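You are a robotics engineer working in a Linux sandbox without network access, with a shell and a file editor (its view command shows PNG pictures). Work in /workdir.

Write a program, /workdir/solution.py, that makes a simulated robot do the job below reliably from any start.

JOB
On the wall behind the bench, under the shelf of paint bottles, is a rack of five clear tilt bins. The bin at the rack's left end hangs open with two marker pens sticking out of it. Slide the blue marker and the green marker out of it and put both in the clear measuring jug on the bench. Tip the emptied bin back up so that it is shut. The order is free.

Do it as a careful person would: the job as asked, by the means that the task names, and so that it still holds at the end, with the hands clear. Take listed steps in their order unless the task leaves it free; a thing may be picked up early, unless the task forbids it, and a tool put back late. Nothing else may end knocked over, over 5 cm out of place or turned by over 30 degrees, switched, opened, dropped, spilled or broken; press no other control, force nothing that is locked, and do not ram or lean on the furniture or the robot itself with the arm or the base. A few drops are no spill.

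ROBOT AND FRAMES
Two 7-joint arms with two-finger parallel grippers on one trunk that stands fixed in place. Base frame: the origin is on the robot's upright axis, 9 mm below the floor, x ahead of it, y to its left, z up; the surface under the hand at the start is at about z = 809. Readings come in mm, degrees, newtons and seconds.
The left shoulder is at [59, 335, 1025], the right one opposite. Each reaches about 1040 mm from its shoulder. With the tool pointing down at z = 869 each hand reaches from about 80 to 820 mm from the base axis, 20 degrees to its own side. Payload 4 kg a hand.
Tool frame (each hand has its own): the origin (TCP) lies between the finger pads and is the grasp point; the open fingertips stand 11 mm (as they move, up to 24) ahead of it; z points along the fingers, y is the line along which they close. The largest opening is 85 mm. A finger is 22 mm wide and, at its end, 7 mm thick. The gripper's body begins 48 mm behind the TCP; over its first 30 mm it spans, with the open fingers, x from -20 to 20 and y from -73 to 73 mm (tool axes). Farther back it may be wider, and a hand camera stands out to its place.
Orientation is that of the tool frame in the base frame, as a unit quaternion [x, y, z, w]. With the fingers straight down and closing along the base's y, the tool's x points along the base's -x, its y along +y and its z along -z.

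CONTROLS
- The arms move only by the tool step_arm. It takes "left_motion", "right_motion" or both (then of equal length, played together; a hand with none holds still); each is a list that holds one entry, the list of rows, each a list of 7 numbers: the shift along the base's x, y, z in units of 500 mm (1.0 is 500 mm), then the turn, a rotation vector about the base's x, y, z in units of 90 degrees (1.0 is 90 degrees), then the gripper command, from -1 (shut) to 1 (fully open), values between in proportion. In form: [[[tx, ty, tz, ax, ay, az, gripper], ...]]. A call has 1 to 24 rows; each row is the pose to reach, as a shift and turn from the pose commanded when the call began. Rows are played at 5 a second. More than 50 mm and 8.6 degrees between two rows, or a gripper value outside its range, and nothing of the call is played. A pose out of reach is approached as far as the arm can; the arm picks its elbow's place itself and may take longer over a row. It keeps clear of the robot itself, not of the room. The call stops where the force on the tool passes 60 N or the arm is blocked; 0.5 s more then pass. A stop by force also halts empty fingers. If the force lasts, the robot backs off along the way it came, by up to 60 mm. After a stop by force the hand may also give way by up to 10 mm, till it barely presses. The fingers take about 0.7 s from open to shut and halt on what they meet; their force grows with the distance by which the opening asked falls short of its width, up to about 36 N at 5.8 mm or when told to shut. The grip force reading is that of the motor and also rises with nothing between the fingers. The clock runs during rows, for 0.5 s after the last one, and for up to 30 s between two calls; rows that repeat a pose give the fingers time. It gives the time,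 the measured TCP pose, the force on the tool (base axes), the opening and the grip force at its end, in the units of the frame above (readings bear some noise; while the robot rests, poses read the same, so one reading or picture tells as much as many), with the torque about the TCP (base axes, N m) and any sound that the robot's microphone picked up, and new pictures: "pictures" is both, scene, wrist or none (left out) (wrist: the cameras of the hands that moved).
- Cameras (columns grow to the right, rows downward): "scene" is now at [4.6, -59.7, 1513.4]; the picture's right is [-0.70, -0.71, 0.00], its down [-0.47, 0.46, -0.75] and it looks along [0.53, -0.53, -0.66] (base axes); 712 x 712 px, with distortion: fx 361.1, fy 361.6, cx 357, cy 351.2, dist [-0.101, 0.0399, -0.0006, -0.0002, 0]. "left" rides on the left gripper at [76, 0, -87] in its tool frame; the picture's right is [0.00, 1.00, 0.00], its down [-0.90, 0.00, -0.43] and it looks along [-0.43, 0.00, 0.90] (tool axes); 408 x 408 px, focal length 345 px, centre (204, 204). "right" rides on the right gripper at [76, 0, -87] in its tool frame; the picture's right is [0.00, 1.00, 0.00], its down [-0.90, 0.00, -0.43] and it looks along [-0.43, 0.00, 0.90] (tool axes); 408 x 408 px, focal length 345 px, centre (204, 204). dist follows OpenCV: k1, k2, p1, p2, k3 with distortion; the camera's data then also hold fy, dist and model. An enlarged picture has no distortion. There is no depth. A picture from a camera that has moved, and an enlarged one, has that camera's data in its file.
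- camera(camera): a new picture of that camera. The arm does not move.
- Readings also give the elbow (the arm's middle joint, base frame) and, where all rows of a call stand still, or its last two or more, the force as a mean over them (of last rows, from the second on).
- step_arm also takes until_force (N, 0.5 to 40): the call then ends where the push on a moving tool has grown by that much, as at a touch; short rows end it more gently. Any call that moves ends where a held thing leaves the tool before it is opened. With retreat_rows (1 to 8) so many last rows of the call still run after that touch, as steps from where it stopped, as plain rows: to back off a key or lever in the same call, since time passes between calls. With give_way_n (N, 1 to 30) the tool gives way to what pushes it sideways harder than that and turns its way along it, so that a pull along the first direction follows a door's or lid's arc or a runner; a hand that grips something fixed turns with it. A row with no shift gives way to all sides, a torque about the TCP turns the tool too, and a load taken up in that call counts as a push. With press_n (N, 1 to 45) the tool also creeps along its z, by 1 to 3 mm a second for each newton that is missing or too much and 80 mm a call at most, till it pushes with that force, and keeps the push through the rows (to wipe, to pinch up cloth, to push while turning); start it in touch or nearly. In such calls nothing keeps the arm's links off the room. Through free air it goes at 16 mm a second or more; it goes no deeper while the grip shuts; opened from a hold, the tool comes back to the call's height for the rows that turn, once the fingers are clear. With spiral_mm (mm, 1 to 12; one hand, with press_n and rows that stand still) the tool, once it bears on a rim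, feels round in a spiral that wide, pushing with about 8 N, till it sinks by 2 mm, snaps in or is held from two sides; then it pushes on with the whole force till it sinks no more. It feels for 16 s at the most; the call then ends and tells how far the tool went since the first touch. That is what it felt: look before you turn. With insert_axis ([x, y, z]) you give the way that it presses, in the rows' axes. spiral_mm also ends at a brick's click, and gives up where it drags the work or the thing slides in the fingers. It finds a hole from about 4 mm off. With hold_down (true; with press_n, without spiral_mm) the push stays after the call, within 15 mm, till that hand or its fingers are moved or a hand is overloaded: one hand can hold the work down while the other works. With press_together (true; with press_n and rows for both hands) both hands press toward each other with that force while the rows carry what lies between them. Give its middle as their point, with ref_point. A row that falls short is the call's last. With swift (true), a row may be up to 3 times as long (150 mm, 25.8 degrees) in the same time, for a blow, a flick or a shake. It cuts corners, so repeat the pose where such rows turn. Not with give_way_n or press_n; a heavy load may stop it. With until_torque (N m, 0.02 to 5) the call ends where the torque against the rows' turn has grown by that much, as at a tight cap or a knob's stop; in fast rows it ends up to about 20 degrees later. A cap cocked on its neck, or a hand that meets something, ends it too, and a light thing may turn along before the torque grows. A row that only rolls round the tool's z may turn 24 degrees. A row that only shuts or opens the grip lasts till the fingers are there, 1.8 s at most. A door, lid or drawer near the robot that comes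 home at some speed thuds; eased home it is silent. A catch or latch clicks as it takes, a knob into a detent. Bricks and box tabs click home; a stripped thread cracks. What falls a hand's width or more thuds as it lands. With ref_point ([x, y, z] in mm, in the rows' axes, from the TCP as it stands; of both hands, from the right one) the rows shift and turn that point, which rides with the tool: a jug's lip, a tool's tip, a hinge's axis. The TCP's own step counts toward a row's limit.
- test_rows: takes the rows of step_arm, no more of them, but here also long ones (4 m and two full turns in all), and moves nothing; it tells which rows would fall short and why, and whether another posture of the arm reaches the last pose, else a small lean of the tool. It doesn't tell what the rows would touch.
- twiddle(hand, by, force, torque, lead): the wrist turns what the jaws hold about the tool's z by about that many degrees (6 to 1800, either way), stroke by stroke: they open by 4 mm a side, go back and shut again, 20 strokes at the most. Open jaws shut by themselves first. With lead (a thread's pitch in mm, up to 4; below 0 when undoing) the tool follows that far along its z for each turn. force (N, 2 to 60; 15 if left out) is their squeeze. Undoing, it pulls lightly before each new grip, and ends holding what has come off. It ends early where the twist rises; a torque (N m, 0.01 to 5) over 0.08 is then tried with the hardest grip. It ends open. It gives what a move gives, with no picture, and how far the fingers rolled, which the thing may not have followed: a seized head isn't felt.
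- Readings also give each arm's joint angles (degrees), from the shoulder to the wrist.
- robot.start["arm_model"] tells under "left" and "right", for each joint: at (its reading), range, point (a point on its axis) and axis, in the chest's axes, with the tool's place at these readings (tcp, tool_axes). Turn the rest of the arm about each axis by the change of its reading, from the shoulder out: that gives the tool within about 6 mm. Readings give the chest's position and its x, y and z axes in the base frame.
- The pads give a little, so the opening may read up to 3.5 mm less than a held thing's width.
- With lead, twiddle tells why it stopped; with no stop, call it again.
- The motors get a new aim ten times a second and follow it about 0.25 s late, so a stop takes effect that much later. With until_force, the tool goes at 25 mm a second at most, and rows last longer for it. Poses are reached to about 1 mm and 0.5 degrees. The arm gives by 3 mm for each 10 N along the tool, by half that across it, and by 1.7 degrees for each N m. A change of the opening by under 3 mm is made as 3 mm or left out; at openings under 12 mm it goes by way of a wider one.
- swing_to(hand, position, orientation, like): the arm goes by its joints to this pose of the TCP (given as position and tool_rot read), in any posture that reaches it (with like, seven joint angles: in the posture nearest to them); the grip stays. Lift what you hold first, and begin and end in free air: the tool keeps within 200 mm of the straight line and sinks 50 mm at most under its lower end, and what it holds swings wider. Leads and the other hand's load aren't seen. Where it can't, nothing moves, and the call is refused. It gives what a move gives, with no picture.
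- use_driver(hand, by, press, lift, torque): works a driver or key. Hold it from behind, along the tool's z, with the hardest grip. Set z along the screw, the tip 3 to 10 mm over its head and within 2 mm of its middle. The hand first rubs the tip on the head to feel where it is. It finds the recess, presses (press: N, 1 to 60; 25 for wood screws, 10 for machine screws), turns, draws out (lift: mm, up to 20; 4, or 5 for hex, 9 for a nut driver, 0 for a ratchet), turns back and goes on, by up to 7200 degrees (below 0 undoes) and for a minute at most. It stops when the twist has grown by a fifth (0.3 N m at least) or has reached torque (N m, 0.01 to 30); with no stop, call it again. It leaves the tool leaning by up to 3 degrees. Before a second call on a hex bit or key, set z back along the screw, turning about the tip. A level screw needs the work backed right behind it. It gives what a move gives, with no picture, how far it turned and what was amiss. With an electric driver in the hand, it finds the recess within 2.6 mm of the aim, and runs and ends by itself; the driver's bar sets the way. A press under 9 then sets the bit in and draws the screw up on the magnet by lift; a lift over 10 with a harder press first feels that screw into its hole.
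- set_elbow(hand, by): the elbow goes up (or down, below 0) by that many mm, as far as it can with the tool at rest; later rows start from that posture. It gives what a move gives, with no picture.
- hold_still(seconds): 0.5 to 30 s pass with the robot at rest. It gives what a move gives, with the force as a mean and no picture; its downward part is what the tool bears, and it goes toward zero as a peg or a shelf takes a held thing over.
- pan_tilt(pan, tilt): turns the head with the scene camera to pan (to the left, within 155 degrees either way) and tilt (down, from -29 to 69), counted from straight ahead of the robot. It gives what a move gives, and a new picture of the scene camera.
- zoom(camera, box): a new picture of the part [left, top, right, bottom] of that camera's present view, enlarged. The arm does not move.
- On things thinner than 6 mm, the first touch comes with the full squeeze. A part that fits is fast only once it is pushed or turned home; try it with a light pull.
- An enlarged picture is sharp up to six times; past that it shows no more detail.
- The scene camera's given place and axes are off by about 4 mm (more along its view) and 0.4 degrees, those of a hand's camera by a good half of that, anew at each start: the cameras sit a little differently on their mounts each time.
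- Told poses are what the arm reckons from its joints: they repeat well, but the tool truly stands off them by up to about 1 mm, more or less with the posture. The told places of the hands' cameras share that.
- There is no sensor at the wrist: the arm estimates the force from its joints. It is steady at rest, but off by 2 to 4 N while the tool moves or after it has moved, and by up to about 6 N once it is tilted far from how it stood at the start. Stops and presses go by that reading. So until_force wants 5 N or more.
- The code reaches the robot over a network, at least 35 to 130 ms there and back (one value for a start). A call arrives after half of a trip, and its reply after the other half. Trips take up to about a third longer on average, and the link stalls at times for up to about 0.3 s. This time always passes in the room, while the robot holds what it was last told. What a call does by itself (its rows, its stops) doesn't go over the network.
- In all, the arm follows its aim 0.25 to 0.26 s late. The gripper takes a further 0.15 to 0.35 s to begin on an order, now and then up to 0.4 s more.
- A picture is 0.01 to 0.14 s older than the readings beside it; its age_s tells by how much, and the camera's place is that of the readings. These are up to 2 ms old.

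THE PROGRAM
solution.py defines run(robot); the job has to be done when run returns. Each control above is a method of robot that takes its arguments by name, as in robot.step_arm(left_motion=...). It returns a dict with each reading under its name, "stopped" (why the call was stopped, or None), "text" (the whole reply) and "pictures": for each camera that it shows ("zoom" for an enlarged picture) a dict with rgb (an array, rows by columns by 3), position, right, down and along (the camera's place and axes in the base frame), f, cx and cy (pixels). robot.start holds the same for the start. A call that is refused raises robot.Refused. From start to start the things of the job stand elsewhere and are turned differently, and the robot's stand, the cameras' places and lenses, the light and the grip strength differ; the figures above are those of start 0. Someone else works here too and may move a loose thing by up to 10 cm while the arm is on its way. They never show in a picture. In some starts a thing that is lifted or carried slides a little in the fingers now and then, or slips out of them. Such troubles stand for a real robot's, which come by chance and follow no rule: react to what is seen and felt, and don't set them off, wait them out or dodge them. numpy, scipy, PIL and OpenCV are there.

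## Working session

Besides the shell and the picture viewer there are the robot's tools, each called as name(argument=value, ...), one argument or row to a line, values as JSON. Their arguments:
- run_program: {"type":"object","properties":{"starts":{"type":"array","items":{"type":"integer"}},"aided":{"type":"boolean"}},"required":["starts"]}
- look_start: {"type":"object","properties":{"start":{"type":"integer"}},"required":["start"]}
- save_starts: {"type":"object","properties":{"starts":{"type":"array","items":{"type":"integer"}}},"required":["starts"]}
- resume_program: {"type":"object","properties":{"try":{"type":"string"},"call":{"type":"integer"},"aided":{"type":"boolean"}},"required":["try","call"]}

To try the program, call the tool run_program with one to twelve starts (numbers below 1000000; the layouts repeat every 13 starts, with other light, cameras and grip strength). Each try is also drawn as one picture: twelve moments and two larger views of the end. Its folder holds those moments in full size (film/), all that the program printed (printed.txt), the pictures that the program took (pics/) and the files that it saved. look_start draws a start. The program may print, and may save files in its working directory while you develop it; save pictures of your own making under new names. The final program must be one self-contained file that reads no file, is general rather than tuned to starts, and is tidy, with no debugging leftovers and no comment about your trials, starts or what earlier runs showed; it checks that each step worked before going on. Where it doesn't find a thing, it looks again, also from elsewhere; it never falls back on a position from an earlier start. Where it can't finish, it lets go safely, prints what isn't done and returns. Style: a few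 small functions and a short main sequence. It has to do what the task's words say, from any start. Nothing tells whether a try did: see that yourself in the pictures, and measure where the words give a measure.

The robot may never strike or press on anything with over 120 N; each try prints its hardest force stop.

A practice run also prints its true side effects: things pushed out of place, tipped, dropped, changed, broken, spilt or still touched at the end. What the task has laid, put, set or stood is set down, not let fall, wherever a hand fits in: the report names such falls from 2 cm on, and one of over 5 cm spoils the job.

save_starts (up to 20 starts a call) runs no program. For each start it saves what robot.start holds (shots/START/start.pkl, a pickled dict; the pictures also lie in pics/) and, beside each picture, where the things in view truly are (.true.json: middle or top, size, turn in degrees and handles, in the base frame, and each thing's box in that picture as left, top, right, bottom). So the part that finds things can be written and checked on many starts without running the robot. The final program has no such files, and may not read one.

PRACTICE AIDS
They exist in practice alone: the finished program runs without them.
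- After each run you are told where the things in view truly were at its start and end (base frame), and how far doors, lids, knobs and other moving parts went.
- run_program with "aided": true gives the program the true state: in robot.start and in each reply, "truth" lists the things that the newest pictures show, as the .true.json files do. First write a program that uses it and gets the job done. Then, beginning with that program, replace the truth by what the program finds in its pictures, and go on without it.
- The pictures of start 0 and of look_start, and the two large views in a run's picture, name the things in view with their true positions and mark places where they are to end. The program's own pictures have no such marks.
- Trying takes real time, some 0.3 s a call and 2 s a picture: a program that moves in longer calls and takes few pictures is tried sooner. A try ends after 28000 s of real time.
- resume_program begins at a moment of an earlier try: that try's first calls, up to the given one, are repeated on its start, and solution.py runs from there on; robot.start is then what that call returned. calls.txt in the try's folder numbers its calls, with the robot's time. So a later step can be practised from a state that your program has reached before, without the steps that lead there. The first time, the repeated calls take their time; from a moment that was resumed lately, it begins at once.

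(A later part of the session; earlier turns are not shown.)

```bash
cd /workdir && cat main.py
```

```text
"""Moves the blue and the green marker from the open tilt bin to the jug, then shuts the bin.

Lengths are in mm and angles in degrees. Image points are complex numbers, column + row * 1j.
"""
from collections import namedtuple
from contextlib import suppress
from itertools import combinations, product

import cv2
import numpy as np
from scipy import ndimage
from scipy.spatial.transform import Rotation

UP = np.array([0.0, 0.0, 1.0])
OPEN = 85
CAP_TINT = {"blue": 0.22 + 0.115j, "green": 0.36 - 0.64j}  # log(G / R) + log(B / G) * 1j
CAP_HEIGHT = 1218    # of the markers' upper caps, roughly: enough to aim the hand's camera
BIN_SLOPE = 38       # of the open bin's front, from upright
HINGE_HEIGHT = 304   # of the bin's hinge over the bench
JUG_FLOOR = (49, 4)  # radius and height
JUG_RIM = (59, 144)
# Boxes in the rack's frame, by two corners: cabinet, rack with the open bin, shelf, wall, mug press.
FURNITURE = [((-50, -99, -304), (325, 245, -64)), ((-65, -99, 0), (565, 25, 125)),
             ((-58, 0, 40), (58, 95, 135)), ((-999, -99, 237), (999, 40, 999)),
             ((-999, -99, -304), (999, -90, 999)), ((-380, -99, -304), (-170, 200, -70))]
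# Balls in the tool's frame, by centre and radius: fingers, knuckles, body, camera, wrist.
HAND_SHAPE = np.array([(0, 24, 5, 14), (0, -24, 5, 14), (0, 42, -50, 22), (0, -42, -50, 22), (0, 0, -100, 40),
                       (-45, 0, -85, 26), (78, 0, -100, 26), (0, 0, -190, 50), (0, 0, -300, 70)])

# A marker is taken at pos and rot; the hand comes from, and leaves by, pos + way. tip is its far end.
Grasp = namedtuple("Grasp", "pos rot way tip")


class Failed(Exception):
    """The job cannot go on."""


class Slipped(Exception):
    """The marker is not between the fingers. The hand is in free air."""


# ---------------------------------------------------------------- geometry

def length(v):
    return np.linalg.norm(v, axis=-1)


def heading(yaw):
    return np.array([np.cos(np.radians(yaw)), np.sin(np.radians(yaw)), 0.0])


def bearing(v):
    return np.degrees(np.arctan2(v[1], v[0]))


def tool(yaw, tilt):
    """The fingers tilted from straight down toward the heading, with the camera on that side."""
    return Rotation.from_euler("ZYZ", [yaw, 180 - tilt, 180], degrees=True)


class Rack:
    """A frame (right, out, up) on the open bin's hinge, from the upper caps of the markers in it."""

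    def __init__(self, blue, green):
        middle = (blue + green) / 2
        self.yaw = max(bearing(green - blue) + np.array([90, -90]), key=lambda yaw: heading(yaw) @ middle)
        self.right, self.out = heading(self.yaw - 90), -heading(self.yaw)
        self.hinge = middle - self.on_front(BIN_SLOPE, 142.5, -8)

    def at(self, right, out, up):
        return self.hinge + right * self.right + out * self.out + up * UP

    def local(self, points):
        return (points - self.hinge) @ np.c_[self.right, self.out, UP]

    def on_front(self, angle, along, off=0):
        """From the hinge to a point by the bin's front, when the bin is open by that angle."""
        sin, cos = np.sin(np.radians(angle)), np.cos(np.radians(angle))
        return (along * sin + off * cos) * self.out + (along * cos - off * sin) * UP

    def skew(self, hand):
        """How far a hand turns from facing the wall, to reach the bin from far to one side."""
        return np.interp(self.local(hand.shoulder)[0], [-500, -220, 220, 500], [-15, 0, 0, 15])


def clearance(rack, pos, rot, jug=None):
    """The least room between the hand and the furniture, and the jug if that is given."""
    centres = pos + rot.apply(HAND_SHAPE[:, :3])
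    local = rack.local(centres)
    gaps = [length(local - local.clip(*box)) for box in FURNITURE]
    if jug is not None:
        beyond = np.c_[length((centres - jug)[:, :2]), centres[:, 2] - jug[2]] - JUG_RIM
        gaps.append(length(beyond.clip(0)))
    return (np.array(gaps) - HAND_SHAPE[:, 3]).min()


# ---------------------------------------------------------------- vision

def project(pic, points):
    seen = points - pic["position"]
    flat = (seen @ pic["right"] + 1j * (seen @ pic["down"])) / np.maximum(seen @ pic["along"], 1)
    return pic["cx"] - 0.5 + 1j * (pic["cy"] - 0.5) + pic["f"] * flat


def tint(pic):
    """Each pixel's colour without its brightness, balanced on the coolest pale surfaces."""
    rgb = cv2.GaussianBlur(pic["rgb"].astype(np.float32), (0, 0), 1.2).transpose(2, 0, 1)
    r, g, b = np.log(rgb + 8)
    tints = (g - r) + 1j * (b - g)
    pale = ndimage.uniform_filter(tints, 9)[::4, ::4]
    pale = pale[abs(pale) < 0.3]
    white = pale[np.argsort(pale.real + pale.imag)][int(0.85 * pale.size):int(0.97 * pale.size)]
    tints -= white.mean() if white.size else 0
    red_burnt, _, blue_burnt = rgb > 246
    return np.select([red_burnt, blue_burnt], [0, tints.real * (1 + 0.5j)], tints)


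def cap_rays(pic, colour):
    """For each patch of the caps' colour: its ray, and its size at a depth of 1."""
    likeness = tint(pic) / CAP_TINT[colour]
    mask = (likeness.real > 0.55) & (likeness.real < 2) & (abs(np.angle(likeness)) < 0.5)
    mask = cv2.morphologyEx(mask.astype(np.uint8), cv2.MORPH_OPEN, np.ones((3, 3)))
    _, _, stats, centres = cv2.connectedComponentsWithStats(mask)
    axes = np.array([pic["right"], pic["down"]]) / pic["f"]
    return [(pic["along"] + (centre + 0.5 - [pic["cx"], pic["cy"]]) @ axes, np.sqrt(area) / pic["f"])
            for centre, area in zip(centres[1:], stats[1:, cv2.CC_STAT_AREA]) if area >= 20]


def caps_in_stereo(pics, colour):
    """The middles of the caps of that colour that both pictures show, the highest first."""
    eyes = np.array([pic["position"] for pic in pics])
    caps = []
    for (ray0, size0), (ray1, size1) in product(*(cap_rays(pic, colour) for pic in pics)):
        depths = np.linalg.lstsq(np.c_[ray0, -ray1], eyes[1] - eyes[0], rcond=None)[0]
        ends, sizes = eyes + depths[:, None] * [ray0, ray1], depths * [size0, size1]
        if length(ends[0] - ends[1]) < 6 and 10 < min(sizes) and max(sizes) < 28:
            caps.append(ends.mean(axis=0))
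    return sorted(caps, key=lambda cap: -cap[2])


def marker_among(caps):
    """Two of the caps that are as far apart as a marker's, or None."""
    return next((pair for pair in combinations(caps, 2) if 105 < length(pair[0] - pair[1]) < 140), None)


def rack_in_scene(pic):
    """The rack, roughly, from a blue and a green cap side by side; None if they don't show."""
    drop = CAP_HEIGHT - pic["position"][2]
    blue, green = ([pic["position"] + ray * drop / ray[2] for ray, size in cap_rays(pic, colour)
                    if ray[2] < -0.2 and 14 < size * drop / ray[2] < 26] for colour in CAP_TINT)
    return next((Rack(b, g) for b, g in product(blue, green) if 35 < length(b - g) < 70), None)


def edge_field(pic, faint):
    """Edge directions as doubled angles, for either the faint edges of clear plastic or bold ones."""
    image = cv2.GaussianBlur(np.log(pic["rgb"].astype(np.float32) + 25), (0, 0), 0.9)
    slope = cv2.Sobel(image, -1, 1, 0) + 1j * cv2.Sobel(image, -1, 0, 1)
    field = ndimage.gaussian_filter((slope ** 2).sum(axis=2), 1)
    energy = ndimage.gaussian_filter((abs(slope) ** 2).sum(axis=2), 1) + 1e-6
    if faint:
        return field / (energy + 1.5 * np.median(energy)) / (1 + energy ** 2)
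    return field / (energy + 1)


def edge_match(pic, field, lines):
    """How well each line of points runs along the picture's edges, from -1 to 1."""
    points = project(pic, lines)
    steps = np.diff(points)
    middles = points[..., 1:] - steps / 2
    edges = ndimage.map_coordinates(field, [middles.imag, middles.real], order=1)
    return (-edges * np.conj(steps / (abs(steps) + 1e-9)) ** 2).real.mean(axis=-1)


def jug_in(pic, near, reach, least):
    """The middle of the jug's base, where its floor and rim fit clearly best and well enough; or None."""
    grid = np.arange(-reach, reach + 1, 2.5)
    places = near + np.array(list(product(grid, grid, [0])))
    circle = np.array([heading(yaw) for yaw in range(0, 361, 9)])
    field = edge_field(pic, faint=True)
    floor, rim = (edge_match(pic, field, places[:, None] + radius * circle + height * UP).clip(0)
                  for radius, height in (JUG_FLOOR, JUG_RIM))
    scores = np.sqrt(floor * rim)
    best = places[scores.argmax()]
    rival = scores[length(places - best) > 20].max()
    return best if scores.max() > max(least, 1.3 * rival) else None


def handle_angle(pic, rack):
    """About how far the bin is open, from where on its arc the white handle stands out."""
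    light = np.log(cv2.blur(pic["rgb"].mean(axis=2), (3, 3)) + 8)
    angles = range(-6, BIN_SLOPE + 5, 2)

    def brightness(rights):
        points = project(pic, np.array([[rack.at(right, 0, 0) + rack.on_front(angle, 101, 20)
                                         for right in rights] for angle in angles]))
        return ndimage.map_coordinates(light, [points.imag, points.real], order=1).mean(axis=1)

    return angles[np.argmax(brightness(range(-24, 25, 4)) - brightness((-44, -40, 40, 44)))]


# ---------------------------------------------------------------- the arm

class Hand:
    def __init__(self, robot, side):
        self.robot, self.side, self.reply = robot, side, robot.start
        self.sign = 1 if side == "left" else -1
        self.shoulder = np.array([59.0, 335.0 * self.sign, 1025.0])
        self.opening = OPEN
        self.camera_error = np.zeros(3)

    @property
    def pos(self):
        return np.array(self.reply[self.side + "_position"])

    @property
    def rot(self):
        return Rotation.from_quat(self.reply[self.side + "_tool_rot"])

    def holds(self):
        return self.opening == 0 and 12 < self.reply[self.side + "_finger_gap"] < 24

    def is_at(self, pos, rot):
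        return length(pos - self.pos) < 8 and np.degrees((rot * self.rot.inv()).magnitude()) < 4

    def motion(self, poses):
        rows = [[*(pos - self.pos) / 500, *(rot * self.rot.inv()).as_rotvec(degrees=True) / 90,
                 2 * self.opening / OPEN - 1] for pos, rot in poses]
        return {self.side + "_motion": [np.array(rows).tolist()]}

    def play(self, poses, **options):
        """Goes through the poses; tells whether something stopped the hand."""
        self.reply = self.robot.step_arm(**self.motion(poses), **options)
        return bool(self.reply["stopped"])

    def glide(self, pos, rot, step, **options):
        """Goes straight toward the pose; tells whether something stopped the hand."""
        for _ in range(4):
            shift, turn = pos - self.pos, (rot * self.rot.inv()).as_rotvec()
            count = int(max(length(shift) / step, np.degrees(length(turn)) / 7)) + 1
            stopped = self.play([(self.pos + part * shift, Rotation.from_rotvec(part * turn) * self.rot)
                                 for part in np.arange(1, count + 1)[:24] / count], **options)
            if stopped or count <= 24:
                break
        return stopped

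    def swing(self, pos, rot):
        """Goes to the pose by the joints, into a posture with the elbow up and leaning toward it."""
        posture = [-bearing(pos - self.shoulder), 20, 0, 80, 0, 60, 0]
        self.reply = self.robot.swing_to(hand=self.side, position=pos.tolist(),
                                         orientation=rot.as_quat().tolist(), like=posture)

    def move(self, pos, rot, step=40):
        """Reaches the pose through free air, with whatever the hand holds, or raises."""
        held = self.holds()
        stopped = self.glide(pos, rot, step)
        if held and not self.holds():
            self.glide(pos, rot, step)
        elif not stopped and not self.is_at(pos, rot):
            self.swing(pos, rot)
        if held and not self.holds():
            raise Slipped
        if not self.is_at(pos, rot):
            raise Failed("the hand's way is blocked")

    def ready_for(self, *poses):
        """Whether the hand can pass through the poses, if need be from a new posture at the first."""
        verdict = self.robot.test_rows(**self.motion(poses))["text"]
        if "short" in verdict and "no clear posture" not in verdict:
            with suppress(self.robot.Refused):
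                self.swing(*poses[0])
                verdict = self.robot.test_rows(**self.motion(poses))["text"]
        return "short" not in verdict

    def grip(self, opening):
        self.opening = opening
        self.play([(self.pos, self.rot)] * 2)

    def look(self):
        pic = self.robot.camera(camera=self.side)["pictures"][self.side]
        return dict(pic, position=pic["position"] - self.rot.apply(self.camera_error))

    def look_twice(self, pos, rot):
        """Two pictures with open fingers, from either side of the pose."""
        self.opening = OPEN
        pics = []
        for aside in (-35, 35):
            self.move(pos + rot.apply([0, aside, 0]), rot)
            pics.append(self.look())
        return pics

    def calibrate(self):
        """Finds how the camera sits on its mount from where it sees the open fingers."""
        corners = [(11, 49.5, -15), (10, 49.5, 10), (10, 42.5, 10), (-10, 42.5, 10), (-11, 42.5, -15)]
        outline = np.concatenate([np.linspace(a, b, 8, endpoint=False) for a, b in zip(corners, corners[1:])])
        errors = np.array(list(product(range(-9, 10), range(-9, 10), range(-13, 14))), float)
        pic = self.look()
        field = edge_field(pic, faint=False)
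        origins = self.pos + self.rot.apply(errors)[:, None]
        scores = sum(edge_match(pic, field, origins + self.rot.apply(outline * [1, k, 1])) for k in (-1, 1))
        self.camera_error = errors[scores.argmax()]

    def easy_yaw(self, point, yaw):
        """The heading nearest to yaw at which the wrist is comfortable over the point."""
        def strain(turn):
            wrist = (point - 164 * heading(yaw + turn) - self.shoulder)[:2]
            return abs(turn) + 3 * max(0, 250 - length(wrist), length(wrist) - 480) - 0.05 * wrist[0]

        return yaw + min(range(-90, 91, 10), key=strain)


# ---------------------------------------------------------------- finding things

def before_bin(hand, rack, back, up, tilt):
    """A pose that faces the bin's mouth from that far back and that high over the hinge."""
    yaw = rack.yaw + rack.skew(hand)
    return rack.at(0, 80, up) - back * heading(yaw), tool(yaw, tilt)


def over_bench(hand, rack, point, height):
    """A pose that high over the bench, clear of the rack, that looks down on the point."""
    right, out, _ = rack.local(point)
    above = rack.at(right, max(out, 210), height - HINGE_HEIGHT)
    yaw = hand.easy_yaw(above, rack.yaw)
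    return above - 70 * heading(yaw), tool(yaw, 32)


def spot_rack(robot, hands):
    """Takes the arms out of the head's view and looks round for the two markers."""
    pan = robot.start["head pan, tilt"][0]
    aside, ahead = (75, 420, 20), (0, 500, 10)
    for yaw, reach, tilt in (aside, ahead) if abs(pan) < 65 else (ahead, aside):
        for hand in [hand for hand in hands if hand.sign * pan > -30]:
            with suppress(robot.Refused):
                hand.swing(hand.shoulder + reach * heading(hand.sign * yaw) + 150 * UP, tool(hand.sign * yaw, tilt))
        for turn in (0, -30, 30):
            robot.pan_tilt(pan=pan + turn, tilt=25)
            rack = rack_in_scene(robot.zoom(camera="scene", box=[186, 166, 526, 506])["pictures"]["zoom"])
            if rack:
                return rack
    raise Failed("the bin with the markers is not in sight")


def caps_in_bin(hand, rack, colours):
    """By colour, the upper cap of each of those markers that sticks out of the bin."""
    found = {}
    for view in ((85, 175, 52), (110, 140, 65), (60, 190, 45)):
        missing = [colour for colour in colours if colour not in found]
        if not missing:
            break
        pics = hand.look_twice(*before_bin(hand, rack, *view))
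        found.update({colour: cap for colour in missing for cap in caps_in_stereo(pics, colour)[:1]
                      if np.all(abs(rack.local(cap) - [0, 80, 117]) < [85, 75, 30])})
    return found


def find_rack(robot):
    """The hand that is to do the job, and the rack as that hand's camera measures it."""
    hands = [Hand(robot, side) for side in ("left", "right")]
    rough = spot_rack(robot, hands)
    hand = min(hands, key=lambda hand: length(hand.shoulder - rough.at(0, 300, 0)))
    hand.move(*before_bin(hand, rough, 120, 175, 52))
    hand.calibrate()
    caps = caps_in_bin(hand, rough, CAP_TINT)
    if len(caps) < 2:
        raise Failed("the hand's camera does not see both markers")
    return hand, Rack(**caps)


def find_jug(hand, rack):
    for right, out in ((-60, 380), (-180, 400), (80, 400), (-60, 460), (-300, 380), (200, 380)):
        point = rack.at(right, out, -HINGE_HEIGHT)
        with suppress(hand.robot.Refused):
            hand.move(*over_bench(hand, rack, point, 410))
        jug = jug_in(hand.look(), point, 220, 0.33)
        if jug is not None:
            return jug
    raise Failed("the jug is not in sight")


def follow_jug(hand, rack, jug):
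    """Updates jug in place, till a look from close by shows it where it was last seen."""
    for _ in range(6):
        hand.move(*over_bench(hand, rack, jug, 330))
        seen = jug_in(hand.look(), jug, 130, 0.26)
        steady = seen is not None and length(seen - jug) < 8
        jug[:] = find_jug(hand, rack) if seen is None else seen
        if steady:
            return
    raise Failed("the jug cannot be made out")


def is_in_jug(hand, rack, jug, colour):
    for height in (330, 280):
        caps = caps_in_stereo(hand.look_twice(*over_bench(hand, rack, jug, height)), colour)
        follow_jug(hand, rack, jug)
        if any(z < JUG_RIM[1] + 6 and np.hypot(x, y) < JUG_FLOOR[0] + z / 8
               for x, y, z in (cap - jug for cap in caps)):
            return True
    return False


def find_fallen(hand, rack, colour):
    """The two caps of a marker that lies on the cabinet or the bench, or None."""
    caps = []
    for right, out in ((0, 210), (0, 400), (-170, 400), (-150, 210), (170, 400), (170, 210), (-60, 500)):
        with suppress(hand.robot.Refused):
            caps += caps_in_stereo(hand.look_twice(*over_bench(hand, rack, rack.at(right, out, 0), 440)), colour)
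            if marker_among(caps):
                middle = np.mean(marker_among(caps), axis=0)
                view = over_bench(hand, rack, middle, 300 if rack.local(middle)[1] > 260 else 440)
                caps = caps_in_stereo(hand.look_twice(*view), colour) + caps
                break
    return marker_among(caps)


# ---------------------------------------------------------------- choosing poses

def grasp_in_bin(hand, rack, cap):
    axis = rack.on_front(BIN_SLOPE, 1)
    rot = Rotation.from_rotvec(2 * rack.skew(hand) * axis, degrees=True) * tool(rack.yaw, 60)
    grasp = Grasp(cap - 9 * axis, rot, 130 * axis, cap - 142 * axis)
    return grasp if hand.ready_for((grasp.pos + grasp.way, rot), (grasp.pos, rot)) else None


def grasp_fallen(hand, rack, jug, caps):
    """A slanted fingertip hold on one cap, such that the hand can later stand the marker up."""
    for room, tilt, (near, far) in product((12, 0), (50, -25, 38), (caps, caps[::-1])):
        axis = (far - near) / length(far - near)
        rot = tool(bearing(axis), tilt + np.degrees(np.arcsin(axis[2])))
        pos = near + 3 * axis - 13 * UP - rot.apply([-11 * np.sign(tilt), 0, 23])
        from_wall = max(0, 160 - min(rack.local(cap)[1] for cap in caps))
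        way = max(140, 20 - rack.local(pos)[2]) * UP + from_wall * rack.out
        free = min(clearance(rack, pos + part * way, rot, jug) for part in np.linspace(0, 1, 9)) > room
        if free and axis[2] < 0.2 and hand.ready_for((pos + way, rot), (pos, rot)):
            return Grasp(pos, rot, way, far + 15 * axis)
    return None


def choose_grasp(hand, rack, jug, colour):
    """How to take that marker from the bin, or else from where it has fallen; None if it can't be."""
    in_bin = caps_in_bin(hand, rack, [colour])
    if in_bin:
        return grasp_in_bin(hand, rack, in_bin[colour])
    caps = find_fallen(hand, rack, colour)
    return caps and grasp_fallen(hand, rack, jug, caps)


def standing_pose(hand, rack, jug, tip, ahead, right):
    """A pose in which the held marker stands nearly upright at that spot of the jug's floor."""
    slant = np.degrees(np.arctan2(-tip[0], tip[2]))
    lean = np.clip(32 - slant, -19, 19)
    ahead, right = np.sign(lean) * ahead + 0.4 * lean, right * (1 - abs(lean) / 40)
    for yaw in hand.easy_yaw(jug, rack.yaw) + np.array([0, 30, -30, 60, -60, 90, -90, 120, -120]):
        rot = tool(yaw, slant + lean)
        pos = jug + ahead * heading(yaw) + right * heading(yaw - 90) + JUG_FLOOR[1] * UP - rot.apply(tip)
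        if clearance(rack, pos, rot) > 10 and hand.ready_for((pos + 170 * UP, rot), (pos, rot)):
            return pos, rot
    raise Failed("the jug is out of reach")


# ---------------------------------------------------------------- the steps

def take(hand, grasp):
    """Grips the marker and draws it clear; gives its far end in the tool's frame."""
    pos, rot, way, tip = grasp
    hand.opening = 40
    hand.move(pos + way, rot)
    if hand.glide(pos, rot, 10, until_force=7):
        hand.glide(hand.pos + 2 * way / length(way), rot, 10)
    if length(hand.pos - pos) < 15:
        hand.grip(0)
    tip = hand.rot.inv().apply(tip - hand.pos)
    hand.move(pos + way, rot, step=20)
    if not hand.holds():
        raise Slipped
    return tip


def put_back(hand, grasp):
    """Sets a held marker down where it was taken, and lets go."""
    pos, rot, way, _ = grasp
    with suppress(Failed, Slipped, hand.robot.Refused):
        hand.glide(np.r_[hand.pos[:2], max(hand.pos[2], (pos + way)[2])], hand.rot, 20)
        hand.move(pos + way, rot)
        hand.glide(pos, rot, 10, until_force=7)
        hand.grip(40)
        hand.move(pos + way, rot)


def stand_in_jug(hand, rack, jug, tip, side):
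    """Lowers the marker till it stands on the jug's floor, and only then lets go."""
    hand.move(*over_bench(hand, rack, jug, 410))
    for ahead, right, slack in ((18, 20, 10), (11, 28, 18), (24, 0, 25), (18, -20, 30)):
        follow_jug(hand, rack, jug)
        pos, rot = standing_pose(hand, rack, jug, tip, ahead, side * right)
        hand.move(pos + 170 * UP, rot)
        touched = hand.holds() and hand.glide(pos - 20 * UP, rot, 10, until_force=6)
        if (touched and hand.holds() and hand.pos[2] < pos[2] + slack
                and jug_in(hand.look(), jug, 25, 0.16) is not None):
            hand.grip(32)
        hand.move(pos + 170 * UP, rot, step=25)
        if not hand.holds():
            return
    raise Failed("the marker does not go down into the jug")


def move_marker(hand, rack, jug, colour):
    """Brings one marker to the jug, taking it up again if it slips; tells whether it is there."""
    for _ in range(5):
        grasp = choose_grasp(hand, rack, jug, colour)
        if not grasp:
            break
        try:
            with suppress(Slipped):
                stand_in_jug(hand, rack, jug, take(hand, grasp), side=-1 if colour == "blue" else 1)
        finally:
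            if hand.holds():
                put_back(hand, grasp)
        if is_in_jug(hand, rack, jug, colour):
            return True
    return False


def shut_bin(hand, rack):
    """Pushes the bin's front along its arc to its stop; tells whether it is felt and seen to be shut."""
    view = before_bin(hand, rack, 110, 130, 70)
    rot = tool(rack.yaw + rack.skew(hand), 65)
    hinge = rack.hinge - rot.apply([11, 0, 24])  # where the TCP is when the fingertips are on the hinge
    arc = [hinge + rack.on_front(angle, 75, 2) for angle in np.linspace(BIN_SLOPE + 4, -12, 24)]
    for force in (15, 26, 38):
        hand.grip(0)
        hand.ready_for(view, (arc[0], rot), (arc[-1], rot))
        hand.move(arc[0] + 50 * rack.out - 5 * UP, rot)
        hand.move(arc[0] + 20 * rack.out - 5 * UP, rot)
        home = hand.play([(pos, rot) for pos in arc], until_force=force) and (hand.pos - hinge) @ rack.out < 8
        hand.glide(hand.pos + 60 * rack.out, rot, 30)
        hand.move(*view)
        if home and handle_angle(hand.look(), rack) <= 2:
            return True
    return False


def run(robot):
    to_move, shut = list(CAP_TINT), False
    try:
        hand, rack = find_rack(robot)
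        jug = find_jug(hand, rack)
        for colour in CAP_TINT:
            if move_marker(hand, rack, jug, colour):
                to_move.remove(colour)
        shut = not caps_in_bin(hand, rack, to_move) and shut_bin(hand, rack)
    except (Failed, robot.Refused) as reason:
        print(f"Stopped: {reason}.")
    for colour in to_move:
        print(f"Not done: the {colour} marker is not in the jug.")
    if not shut:
        print("Not done: the bin is not shut.")
```

```bash
cd /workdir && cat wrap.py && cat v.py && ls runs | tail -30
```

```text
# ======== development wrapper
import pickle as _pk, time as _tm, functools as _ft
_log=open('log.txt','w'); _data=[]
np.set_printoptions(precision=1,suppress=True,linewidth=200)
def _p(*a): print(*a,file=_log,flush=True)
def _fmt(x):
    if isinstance(x,Rack): return f'Rack({x.hinge},{x.yaw:.1f})'
    if isinstance(x,Rotation): z=x.apply([0,0,1]); y=x.apply([0,1,0]); yw=bearing(y)+90; return f'tool({yw:.0f},{np.degrees(np.arctan2(z@heading(yw),-z[2])):.0f})'
    if isinstance(x,tuple): return '('+', '.join(map(_fmt,x))+')'
    if isinstance(x,Hand): return x.side+str(x.camera_error)
    return str(x)
def _trace(name):
    f=globals()[name]
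    @_ft.wraps(f)
    def g(*a,**k):
        _data.append(dict(call='>'+name))
        try: r=f(*a,**k)
        except Exception as e: _p('  <',name,'raised',repr(e)); raise
        _p('  <',name,[x for x in a if isinstance(x,str)],_fmt(r)); return r
    globals()[name]=g
for _n in 'spot_rack find_rack caps_in_bin find_jug is_in_jug take stand_in_jug move_marker handle_angle shut_bin jug_in caps_in_stereo find_fallen grasp_fallen standing_pose put_back'.split():
    if _n in globals(): _trace(_n)
class _Spy:
    def __init__(s,r): s._r=r; s.start=r.start; s.Refused=r.Refused; s.n=0
    def __getattr__(s,name):
        f=getattr(s._r,name)
        def g(**k):
            s.n+=1
            if '_before' in globals(): k=_before(s,name,k)
            try: r=f(**k)
            except s._r.Refused as e: _p(s.n,name,'REFUSED',e); raise
            h=k.get('hand') or ('left' if 'left_motion' in k else 'right' if 'right_motion' in k else None)
            if name=='test_rows': _p(s.n,name,r['text'])
            elif h: _p(s.n,name,h[0],len(k.get(h+'_motion',[[]])[0]),r['time_s'],np.array(r[h+'_position']),'J',np.array(r[h+'_joint angles']).astype(int),'F',r[h+'_ft_force'],'gap',r[h+'_finger_gap'],r.get('heard') or '',r['stopped'] or '')
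            else: _p(s.n,name)
            if r.get('truth'): _p('   #',[(t['name'][:6],t['centre'],t.get('tilt',t.get('now')),t.get('yaw')) for t in r['truth'] if t['name'] in('marker pen','measuring jug','first confetti bin')])
            _data.append(dict(call=name,n=s.n,args=k,reply=r))
            return r
        return g
_run=run
def run(robot):
    t=_tm.process_time()
    try: _run(_Spy(robot))
    finally:
        _p('cpu',_tm.process_time()-t); _pk.dump(_data,open('data.pkl','wb'))
import sys,pickle,glob; from mont import *
# v.py size run:n,n,n run:n ...
ims=[];lab=[]
for a in sys.argv[2:]:
    r,ns=a.split(':'); D=pickle.load(open(f'runs/{r}/data.pkl','rb'))
    for d in D:
        if 'n' in d and d['reply'].get('pictures') and (ns=='all' or str(d['n']) in ns.split(',')):
            for p in d['reply']['pictures'].values(): ims.append(p['rgb'][...,::-1].copy()); lab.append(f"{r[9:]}:{d['n']}")
sz=int(sys.argv[1]); mont(ims,min(len(ims),1640//sz),'tmp/m.png',sz,lab)
006_start1
006_start10
006_start11
006_start12
006_start13
006_start15
006_start17
006_start20
006_start3
006_start6
006_start8
006_start9
008_start112
008_start21
009_start115
009_start119
009_start22
009_start23
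009_start24
009_start25
009_start26
009_start27
009_start28
009_start29
009_start30
009_start31
013_start6
014_start26
014_start28
014_start31
```

```bash
cd /workdir && cut -c1-190 runs/014_start28/log.txt | grep -v camera
```

```text
1 swing_to r 0 5.3 [ 559.  -334.7 1174.8] J [-1 19  0 60  0 90  0] F [0.6, -0.9, 0.2] gap 85.2  
2 pan_tilt
3 zoom
  < spot_rack [] Rack([  182.9 -1029.8  1100.8],264.7)
4 step_arm r 16 11.2 [ 202.3 -830.6 1276.2] J [-30  -2  26  88  38  54 -49] F [-0.3, -0.2, 0.5] gap 85.2  
6 step_arm r 2 12.3 [ 232.7 -869.6 1276.4] J [-32   5  28  80  31  54 -45] F [-1.1, 1.4, 2.2] gap 85.2  
8 step_arm r 2 13.4 [ 162.9 -861.2 1275.2] J [-35   0  30  87  31  49 -40] F [-0.1, -1.0, 0.8] gap 85.2  
  < caps_in_stereo ['blue'] [array([ 211. , -905.1, 1230.8])]
  < caps_in_stereo ['green'] [array([ 161.7, -903. , 1228.2])]
  < caps_in_bin [] {'blue': array([ 211. , -905.1, 1230.8]), 'green': array([ 161.7, -903. , 1228.2])}
  < find_rack [] (right[-1. -2.  0.], Rack([ 182.7 -985.4 1112.3],267.5))
10 step_arm r 9 16.6 [ 274.6 -540.7 1217.8] J [-17  -7  -4  90  31  95 -85] F [0.6, 0.5, 0.7] gap 85.2  
  < jug_in [] [ 214.5 -590.9  808.3]
  < find_jug [] [ 214.5 -590.9  808.3]
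12 step_arm r 8 19.2 [ 224.7 -823.1 1287.7] J [-32  -1  22  85  36  57 -47] F [-0.3, 1.0, -0.2] gap 85.2  
14 step_arm r 2 20.2 [ 155.1 -818.4 1287. ] J [-34  -8  26  90  34  52 -40] F [1.1, 0.5, 0.4] gap 85.2  
  < caps_in_stereo ['blue'] [array([ 210.8, -906.2, 1229.9])]
  < caps_in_bin [] {'blue': array([ 210.8, -906.2, 1229.9])}
16 test_rows every row is in reach
17 step_arm r 2 21.8 [ 214.6 -832.1 1325. ] J [-33  -4  19  87  45  52 -52] F [-1.6, -1.3, -0.3] gap 40.0  
18 step_arm r 13 27.6 [ 210.2 -910.9 1222.7] J [-39   6  26  96  47  30 -59] F [-0.1, 0.0, 1.0] gap 40.0  
19 step_arm r 2 29.1 [ 210.4 -910.9 1222.7] J [-39   6  26  96  47  30 -59] F [-0.1, -0.2, 0.8] gap 17.6  
20 step_arm r 7 31.1 [ 214.6 -832.4 1325.5] J [-32  -4  19  87  45  52 -52] F [-0.6, 0.5, 0.0] gap 17.2  
  < take [] [-49.6  -0.5 123.9]
21 step_arm r 9 33.4 [ 251.6 -531.1 1218.1] J [ -18   -3   -5   87   31  105 -103] F [1.6, -0.4, -0.3] gap 17.2  
22 step_arm r 2 34.4 [ 252.6 -532.4 1138.3] J [ -18   -3   -5  100   29   93 -110] F [0.4, -0.2, 0.4] gap 17.2  
  < jug_in [] [ 212.  -590.9  808.3]
24 test_rows every row is in reach
  < standing_pose [] ([ 224.9 -597.4  943.6], tool(237,32))
25 step_arm r 2 35.5 [ 224.4 -597.3 1113.7] J [ -24   -3    2  105   32   82 -101] F [-1.0, -0.2, 0.3] gap 17.2  
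26 step_arm r 20 43.3 [ 225.4 -597.2  945.1] J [ -24    9    3  127   40   53 -122] F [1.5, 0.7, 0.9] gap 17.2  stopped in row 19 (right hand): the force on the tool changed by as much as wa
  < jug_in [] [ 209.5 -590.9  808.3]
28 step_arm r 2 44.7 [ 225.4 -597.2  945.1] J [ -24    9    3  127   40   53 -122] F [1.6, 0.7, 0.3] gap 32.0  
29 step_arm r 7 46.7 [ 225.  -597.2 1113.8] J [ -23   -3    3  105   32   82 -101] F [1.4, -0.2, -0.8] gap 32.0  
  < stand_in_jug [] None
30 step_arm r 2 48.1 [ 278.8 -550.9 1137.7] J [ -17    0   -2   97   30   91 -109] F [0.1, -0.1, 0.5] gap 85.2  
32 step_arm r 2 49.1 [ 219.5 -513.1 1138.1] J [ -15   -8   -4  105   29   94 -111] F [0.8, -0.1, 0.9] gap 85.2  
  < caps_in_stereo ['blue'] [array([ 215.2, -542. ,  922.2])]
34 step_arm r 1 50.0 [ 250.2 -532.6 1139. ] J [ -16   -3   -3  101   30   93 -110] F [-0.5, -0.5, -0.2] gap 85.2  
  < jug_in [] [ 212.  -590.9  808.3]
  < is_in_jug ['blue'] True
  < move_marker ['blue'] True
36 step_arm r 9 53.3 [ 226.4 -821.3 1287.3] J [-31  -1  22  85  36  56 -47] F [-0.8, 0.6, 0.1] gap 85.2  
38 step_arm r 2 55.0 [ 154.7 -819.2 1287.6] J [-34  -8  27  90  33  53 -39] F [-1.6, 1.1, 1.2] gap 85.2  
  < caps_in_stereo ['green'] [array([ 161.5, -902.1, 1230.8])]
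  < caps_in_bin [] {'green': array([ 161.5, -902.1, 1230.8])}
40 test_rows every row is in reach
41 step_arm r 2 57.4 [ 163.5 -827.2 1325.9] J [-35  -9  22  91  43  49 -47] F [-1.0, 1.2, -0.7] gap 40.4  
42 step_arm r 14 63.9 [ 162.3 -907.6 1224.2] J [-40   2  31  99  42  26 -51] F [-0.8, 0.5, 0.1] gap 40.4  
43 step_arm r 2 65.4 [ 162.3 -907.6 1224.2] J [-40   2  31  99  42  26 -51] F [-0.8, 0.2, -0.2] gap 17.6  
44 step_arm r 7 67.4 [ 165.  -828.5 1326.3] J [-34  -8  23  90  43  49 -47] F [-1.0, 0.1, -0.2] gap 17.6  
  < take [] [-50.2   1.1 123.6]
45 step_arm r 9 69.7 [ 249.6 -531.2 1219. ] J [ -23   -3   -9   86   31  105 -102] F [0.0, -1.2, -0.3] gap 17.2  
46 step_arm r 3 70.9 [ 249.4 -531.6 1137.2] J [ -23   -3   -9  101   29   92 -110] F [0.6, -0.8, 1.1] gap 17.2  
  < jug_in [] [ 212.  -590.9  808.3]
48 test_rows every row is in reach
  < standing_pose [] ([ 200.8 -582.6  943.8], tool(237,32))
49 step_arm r 2 72.1 [ 199.8 -583.  1114.4] J [ -29   -6   -1  108   31   82 -100] F [0.4, 0.5, 0.4] gap 17.2  
50 step_arm r 20 79.8 [ 201.6 -582.9  946.2] J [ -27    6   -1  131   41   53 -125] F [0.1, 0.5, 0.7] gap 17.2  stopped in row 19 (right hand): the force on the tool changed by as much as wa
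  < jug_in [] [ 209.5 -590.9  808.3]
52 step_arm r 2 81.2 [ 201.6 -582.9  946.1] J [ -28    6   -1  131   41   53 -124] F [-0.8, -0.1, 1.5] gap 31.6  
53 step_arm r 7 84.0 [ 201.1 -583.  1112.5] J [ -27   -6    0  109   32   82 -101] F [0.8, -0.2, -0.3] gap 31.6  
  < stand_in_jug [] None
54 step_arm r 3 85.7 [ 278.8 -550.1 1138.1] J [ -22    1   -6   97   30   92 -109] F [0.0, -0.2, 0.6] gap 84.8  
56 step_arm r 2 86.8 [ 219.4 -513.2 1138.9] J [ -20   -8   -8  105   28   94 -110] F [0.9, 0.2, 1.3] gap 84.8  
  < caps_in_stereo ['green'] [array([ 202.8, -543.7,  935.4])]
58 step_arm r 1 88.4 [ 249.8 -531.7 1139.1] J [ -21   -3   -7  101   29   93 -110] F [-0.6, 0.1, 0.4] gap 84.8  
  < jug_in [] [ 209.5 -588.4  808.3]
  < is_in_jug ['green'] True
  < move_marker ['green'] True
  < caps_in_bin [] {}
60 step_arm r 2 90.5 [ 250.  -531.5 1138.4] J [ -21   -3   -7  101   29   92 -110] F [-0.4, -0.5, -0.1] gap 0.0  
61 test_rows every row is in reach
62 step_arm r 9 93.0 [ 188.3 -857.  1161.4] J [ -41    1   18  118   89   28 -104] F [-0.3, 1.5, 1.1] gap 0.0  
63 step_arm r 1 93.8 [ 187.  -888.6 1162.9] J [ -44    4   21  114   90   23 -104] F [-1.6, 0.0, 0.9] gap 0.0  
64 step_arm r 24 99.3 [ 184.  -955.5 1186.7] J [-50  11  21 101  70  17 -82] F [-1.7, 2.9, 1.2] gap 0.0 thud stopped in row 22 (right hand): the force on the tool changed by as much as was a
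65 step_arm r 2 100.3 [ 187.  -896.6 1188.2] J [-43   3  22 110  81  23 -93] F [-1.0, 0.0, 0.1] gap 0.0  
66 step_arm r 3 101.6 [ 191.1 -795.6 1242.4] J [-35 -10  12 117  80  43 -93] F [-1.9, -0.6, 0.7] gap 0.0  
  < handle_angle [] -2
  < shut_bin [] True
cpu 1.2817989189999999
```

run_program(
  starts=[32,33,34,35,36,37,38,39,40,41,42,43],
)

```text
start 32: the program ran to its end; ended at 108 s after 68 calls; force stops 0; side effects: none; picture: runs/015_start32/film.png
truly, at the start (base frame, mm): measuring jug middle [454.0, -288.0, 872.0], turned 40.0 degrees; drying cabinet door middle [454.0, -486.0, 920.0], turned to 0.0 degrees (shut 0.0, open 115.0); wet watercolor card middle [254.0, -361.0, 800.0], turned -138.0 degrees; drying cabinet middle [520.0, -613.0, 919.0], turned -139.0 degrees; misprinted card middle [509.0, -136.0, 800.0], turned -139.0 degrees; first mica bin middle [617.0, -703.0, 1141.0], turned to -0.0 degrees (shut 0.0, open 38.0)
truly, at the end (base frame, mm): marker pen middle [445.0, -280.0, 873.0], turned -61.0 degrees; measuring jug middle [454.0, -288.0, 872.0], turned 40.0 degrees; marker pen middle [427.0, -294.0, 873.0], turned -62.0 degrees; first confetti bin middle [711.0, -621.0, 1141.0], turned to -0.0 degrees (shut 0.0, open 38.0); glitter jar middle [711.0, -617.0, 1384.0], turned -153.0 degrees; first mica bin middle [617.0, -703.0, 1141.0], turned to -0.0 degrees (shut 0.0, open 38.0); mica jar middle [642.0, -694.0, 1132.0], turned -155.0 degrees; glitter jar middle [663.0, -658.0, 1384.0], turned -159.0 degrees; mica jar middle [604.0, -727.0, 1132.0], turned -141.0 degrees; glitter jar middle [617.0, -701.0, 1384.0], turned -150.0 degrees; acrylic paint bottle middle [791.0, -547.0, 1409.0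], turned -138.0 degrees; acrylic paint bottle middle [824.0, -517.0, 1409.0], turned -127.0 degrees; glitter jar middle [571.0, -741.0, 1384.0], turned -143.0 degrees; flock jar middle [548.0, -776.0, 1132.0], turned -146.0 degrees; drying cabinet door middle [454.0, -486.0, 920.0], turned to 0.0 degrees (shut 0.0, open 115.0); first flock bin middle [523.0, -786.0, 1141.0], turned to -0.0 degrees (shut 0.0, open 38.0)
truly, parts that move: drying cabinet door turns from 0 (shut) to 115 (open) degrees: 0 at the start, 0 to 0 on the way, 0 at the end; first mica bin turns from 0 (shut) to 38 (open) degrees: -0 at the start, -0 to -0 on the way, -0 at the end; first chalk bin turns from 0 (shut) to 38 (open) degrees: -0 at the start, -0 to -0 on the way, -0 at the end; first flock bin turns from 0 (shut) to 38 (open) degrees: -0 at the start, -0 to -0 on the way, -0 at the end; first confetti bin turns from 0 (shut) to 38 (open) degrees: 38 at the start, -0 to 38 on the way, -0 at the end; first sand bin turns from 0 (shut) to 38 (open) degrees: -0 at the start, -0 to -0 on the way, -0 at the end; resin lamp start key slides from 0 (shut) to 4 (open) mm: -0 at the start, -0 to -0 on the way, -0 at the end; drying cabinet start key slides from 0 (shut) to 4 (open) mm: -0 at the start, -0 to -0 on the way, -0 at the end

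start 33: the program ran to its end; ended at 112 s after 68 calls; force stops 0; side effects: none; picture: runs/015_start33/film.png
truly, at the start (base frame, mm): marker pen middle [716.0, 265.0, 1178.0], turned 6.0 degrees; measuring jug middle [419.0, 378.0, 882.0], turned 108.0 degrees; marker pen middle [721.0, 215.0, 1178.0], turned 6.0 degrees; first confetti bin middle [754.0, 244.0, 1157.0], turned to 38.0 degrees (shut 0.0, open 38.0); filled resin mold middle [343.0, -360.0, 815.0], turned -1.0 degrees; filled resin mold middle [333.0, -261.0, 815.0], turned 5.0 degrees; mug press clamp lever middle [643.0, 459.0, 984.0], turned to 0.0 degrees (shut 0.0, open 50.0); drying cabinet door middle [523.0, 117.0, 930.0], turned to 0.0 degrees (shut 0.0, open 115.0); misprinted card middle [270.0, 366.0, 810.0], turned -84.0 degrees; battery pack middle [457.0, -490.0, 840.0], turned -74.0 degrees; wrapped mug blank middle [254.0, 535.0, 857.0], turned -84.0 degrees; mug press power switch middle [642.0, 414.0, 866.0], turned to -0.0 degrees (shut 0.0, open 40.0); drying cabinet start key middle [546.0, -66.0, 909.0], slid to -0.0 (shut 0.0, open 4.0); resin lamp start key middle [694.0, -305.0, 903.0], slid to -0.0 (shut 0.0, open 4.0); mug press middle [630.0, 533.0, 869.0], turned -84.0 degrees; resin lamp tray middle [691.0, -265.0, 834.0], slid to 0.0 (shut 0.0, open 105.0)
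truly, at the end (base frame, mm): marker pen middle [414.0, 364.0, 879.0], turned 62.0 degrees; measuring jug middle [419.0, 378.0, 882.0], turned 107.0 degrees; marker pen middle [427.0, 344.0, 884.0], turned 48.0 degrees; first confetti bin middle [782.0, 246.0, 1151.0], turned to -0.0 degrees (shut 0.0, open 38.0); glitter jar middle [779.0, 249.0, 1394.0], turned -99.0 degrees; first mica bin middle [794.0, 122.0, 1151.0], turned to -0.0 degrees (shut 0.0, open 38.0); mica jar middle [801.0, 148.0, 1142.0], turned -101.0 degrees; glitter jar middle [784.0, 186.0, 1394.0], turned -105.0 degrees; mica jar middle [806.0, 98.0, 1142.0], turned -87.0 degrees; glitter jar middle [793.0, 123.0, 1394.0], turned -96.0 degrees; acrylic paint bottle middle [769.0, 354.0, 1419.0], turned -84.0 degrees; acrylic paint bottle middle [763.0, 399.0, 1419.0], turned -72.0 degrees; glitter jar middle [798.0, 63.0, 1394.0], turned -89.0 degrees; flock jar middle [813.0, 23.0, 1142.0], turned -92.0 degrees; drying cabinet door middle [523.0, 117.0, 930.0], turned to 0.0 degrees (shut 0.0, open 115.0); acrylic paint bottle middle [759.0, 445.0, 1419.0], turned -90.0 degrees
truly, parts that move: first confetti bin turns from 0 (shut) to 38 (open) degrees: 38 at the start, -0 to 38 on the way, -0 at the end; mug press clamp lever turns from 0 (shut) to 50 (open) degrees: 0 at the start, 0 to 0 on the way, 0 at the end; drying cabinet door turns from 0 (shut) to 115 (open) degrees: 0 at the start, 0 to 0 on the way, 0 at the end; mug press power switch turns from 0 (shut) to 40 (open) degrees: -0 at the start, -0 to -0 on the way, -0 at the end; drying cabinet start key slides from 0 (shut) to 4 (open) mm: -0 at the start, -0 to -0 on the way, -0 at the end; resin lamp start key slides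 from 0 (shut) to 4 (open) mm: -0 at the start, -0 to -0 on the way, -0 at the end; resin lamp tray slides from 0 (shut) to 105 (open) mm: 0 at the start, 0 to 0 on the way, 0 at the end; heat press heat dial turns from 0 (shut) to 180 (open) degrees: 0 at the start, 0 to 0 on the way, 0 at the end

start 34: the program ran to its end; ended at 112 s after 67 calls; force stops 0; side effects: none; picture: runs/015_start34/film.png
truly, at the start (base frame, mm): marker pen middle [830.0, 377.0, 1173.0], turned 2.0 degrees; measuring jug middle [445.0, 328.0, 877.0], turned 116.0 degrees; marker pen middle [832.0, 327.0, 1173.0], turned 2.0 degrees; first confetti bin middle [867.0, 353.0, 1152.0], turned to 38.0 degrees (shut 0.0, open 38.0); battery pack middle [519.0, -358.0, 835.0], turned -78.0 degrees; drying cabinet door middle [627.0, 242.0, 925.0], turned to 0.0 degrees (shut 0.0, open 115.0); filled resin mold middle [415.0, -222.0, 810.0], turned -4.0 degrees; wet watercolor card middle [403.0, 168.0, 805.0], turned -88.0 degrees; misprinted card middle [393.0, 508.0, 805.0], turned -88.0 degrees; filled resin mold middle [412.0, -122.0, 810.0], turned 1.0 degrees; striped paper sheet middle [331.0, -584.0, 805.0], its own corners [[226.0, -652.0, 804.0], [426.0, -667.0, 805.0], [437.0, -517.0, 805.0], [237.0, -502.0, 804.0]], 100% lying open; kraft gift bag middle [582.0, -617.0, 895.0]; drying cabinet start key middle [638.0, 58.0, 904.0], slid to -0.0 (shut 0.0, open 4.0); wrapped mug blank middle [388.0, 678.0, 852.0], turned -88.0 degrees
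truly, at the end (base frame, mm): marker pen middle [447.0, 313.0, 873.0], turned 51.0 degrees; measuring jug middle [445.0, 328.0, 877.0], turned 116.0 degrees; marker pen middle [461.0, 291.0, 878.0], turned 26.0 degrees; first confetti bin middle [895.0, 353.0, 1146.0], turned to -0.0 degrees (shut 0.0, open 38.0); glitter jar middle [892.0, 356.0, 1389.0], turned -103.0 degrees; first mica bin middle [899.0, 229.0, 1146.0], turned to -0.0 degrees (shut 0.0, open 38.0); mica jar middle [907.0, 254.0, 1137.0], turned -105.0 degrees; glitter jar middle [893.0, 293.0, 1389.0], turned -108.0 degrees; mica jar middle [908.0, 204.0, 1137.0], turned -91.0 degrees; glitter jar middle [897.0, 230.0, 1389.0], turned -100.0 degrees; acrylic paint bottle middle [889.0, 462.0, 1414.0], turned -87.0 degrees; acrylic paint bottle middle [887.0, 507.0, 1414.0], turned -76.0 degrees; glitter jar middle [898.0, 169.0, 1389.0], turned -93.0 degrees; battery pack middle [519.0, -358.0, 835.0], turned -78.0 degrees; flock jar middle [911.0, 129.0, 1137.0], turned -96.0 degrees; drying cabinet door middle [627.0, 242.0, 925.0], turned to 0.0 degrees (shut 0.0, open 115.0)
truly, parts that move: first confetti bin turns from 0 (shut) to 38 (open) degrees: 38 at the start, -0 to 38 on the way, -0 at the end; drying cabinet door turns from 0 (shut) to 115 (open) degrees: 0 at the start, 0 to 0 on the way, 0 at the end; drying cabinet start key slides from 0 (shut) to 4 (open) mm: -0 at the start, -0 to -0 on the way, -0 at the end; first mica bin turns from 0 (shut) to 38 (open) degrees: -0 at the start, -0 to -0 on the way, -0 at the end; first flock bin turns from 0 (shut) to 38 (open) degrees: -0 at the start, -0 to -0 on the way, -0 at the end; mug press clamp lever turns from 0 (shut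) to 50 (open) degrees: 0 at the start, 0 to 0 on the way, 0 at the end; mug press power switch turns from 0 (shut) to 40 (open) degrees: -0 at the start, -0 to -0 on the way, -0 at the end

start 35: the program ran to its end; ended at 108 s after 68 calls; force stops 0; side effects: none; picture: runs/015_start35/film.png
truly, at the start (base frame, mm): marker pen middle [771.0, 46.0, 1159.0], turned -7.0 degrees; measuring jug middle [484.0, 230.0, 863.0], turned 101.0 degrees; marker pen middle [765.0, -4.0, 1159.0], turned -7.0 degrees; first confetti bin middle [804.0, 17.0, 1138.0], turned to 38.0 degrees (shut 0.0, open 38.0); drying cabinet start key middle [535.0, -241.0, 890.0], slid to -0.0 (shut 0.0, open 4.0); first sand bin middle [788.0, -359.0, 1132.0], turned to -0.0 degrees (shut 0.0, open 38.0); sand jar middle [794.0, -385.0, 1123.0], turned -76.0 degrees; sand jar middle [800.0, -335.0, 1123.0], turned -99.0 degrees; wrapped mug blank middle [378.0, 409.0, 838.0], turned -97.0 degrees; first chalk bin middle [774.0, -483.0, 1132.0], turned to -0.0 degrees (shut 0.0, open 38.0); chalk jar middle [786.0, -459.0, 1123.0], turned -73.0 degrees; flock jar middle [809.0, -261.0, 1123.0], turned -117.0 degrees; first flock bin middle [803.0, -235.0, 1132.0], turned to -0.0 degrees (shut 0.0, open 38.0); resin lamp start key middle [628.0, -506.0, 884.0], slid to -0.0 (shut 0.0, open 4.0); drying cabinet middle [685.0, -108.0, 910.0], turned -97.0 degrees; flock jar middle [815.0, -211.0, 1123.0], turned -104.0 degrees
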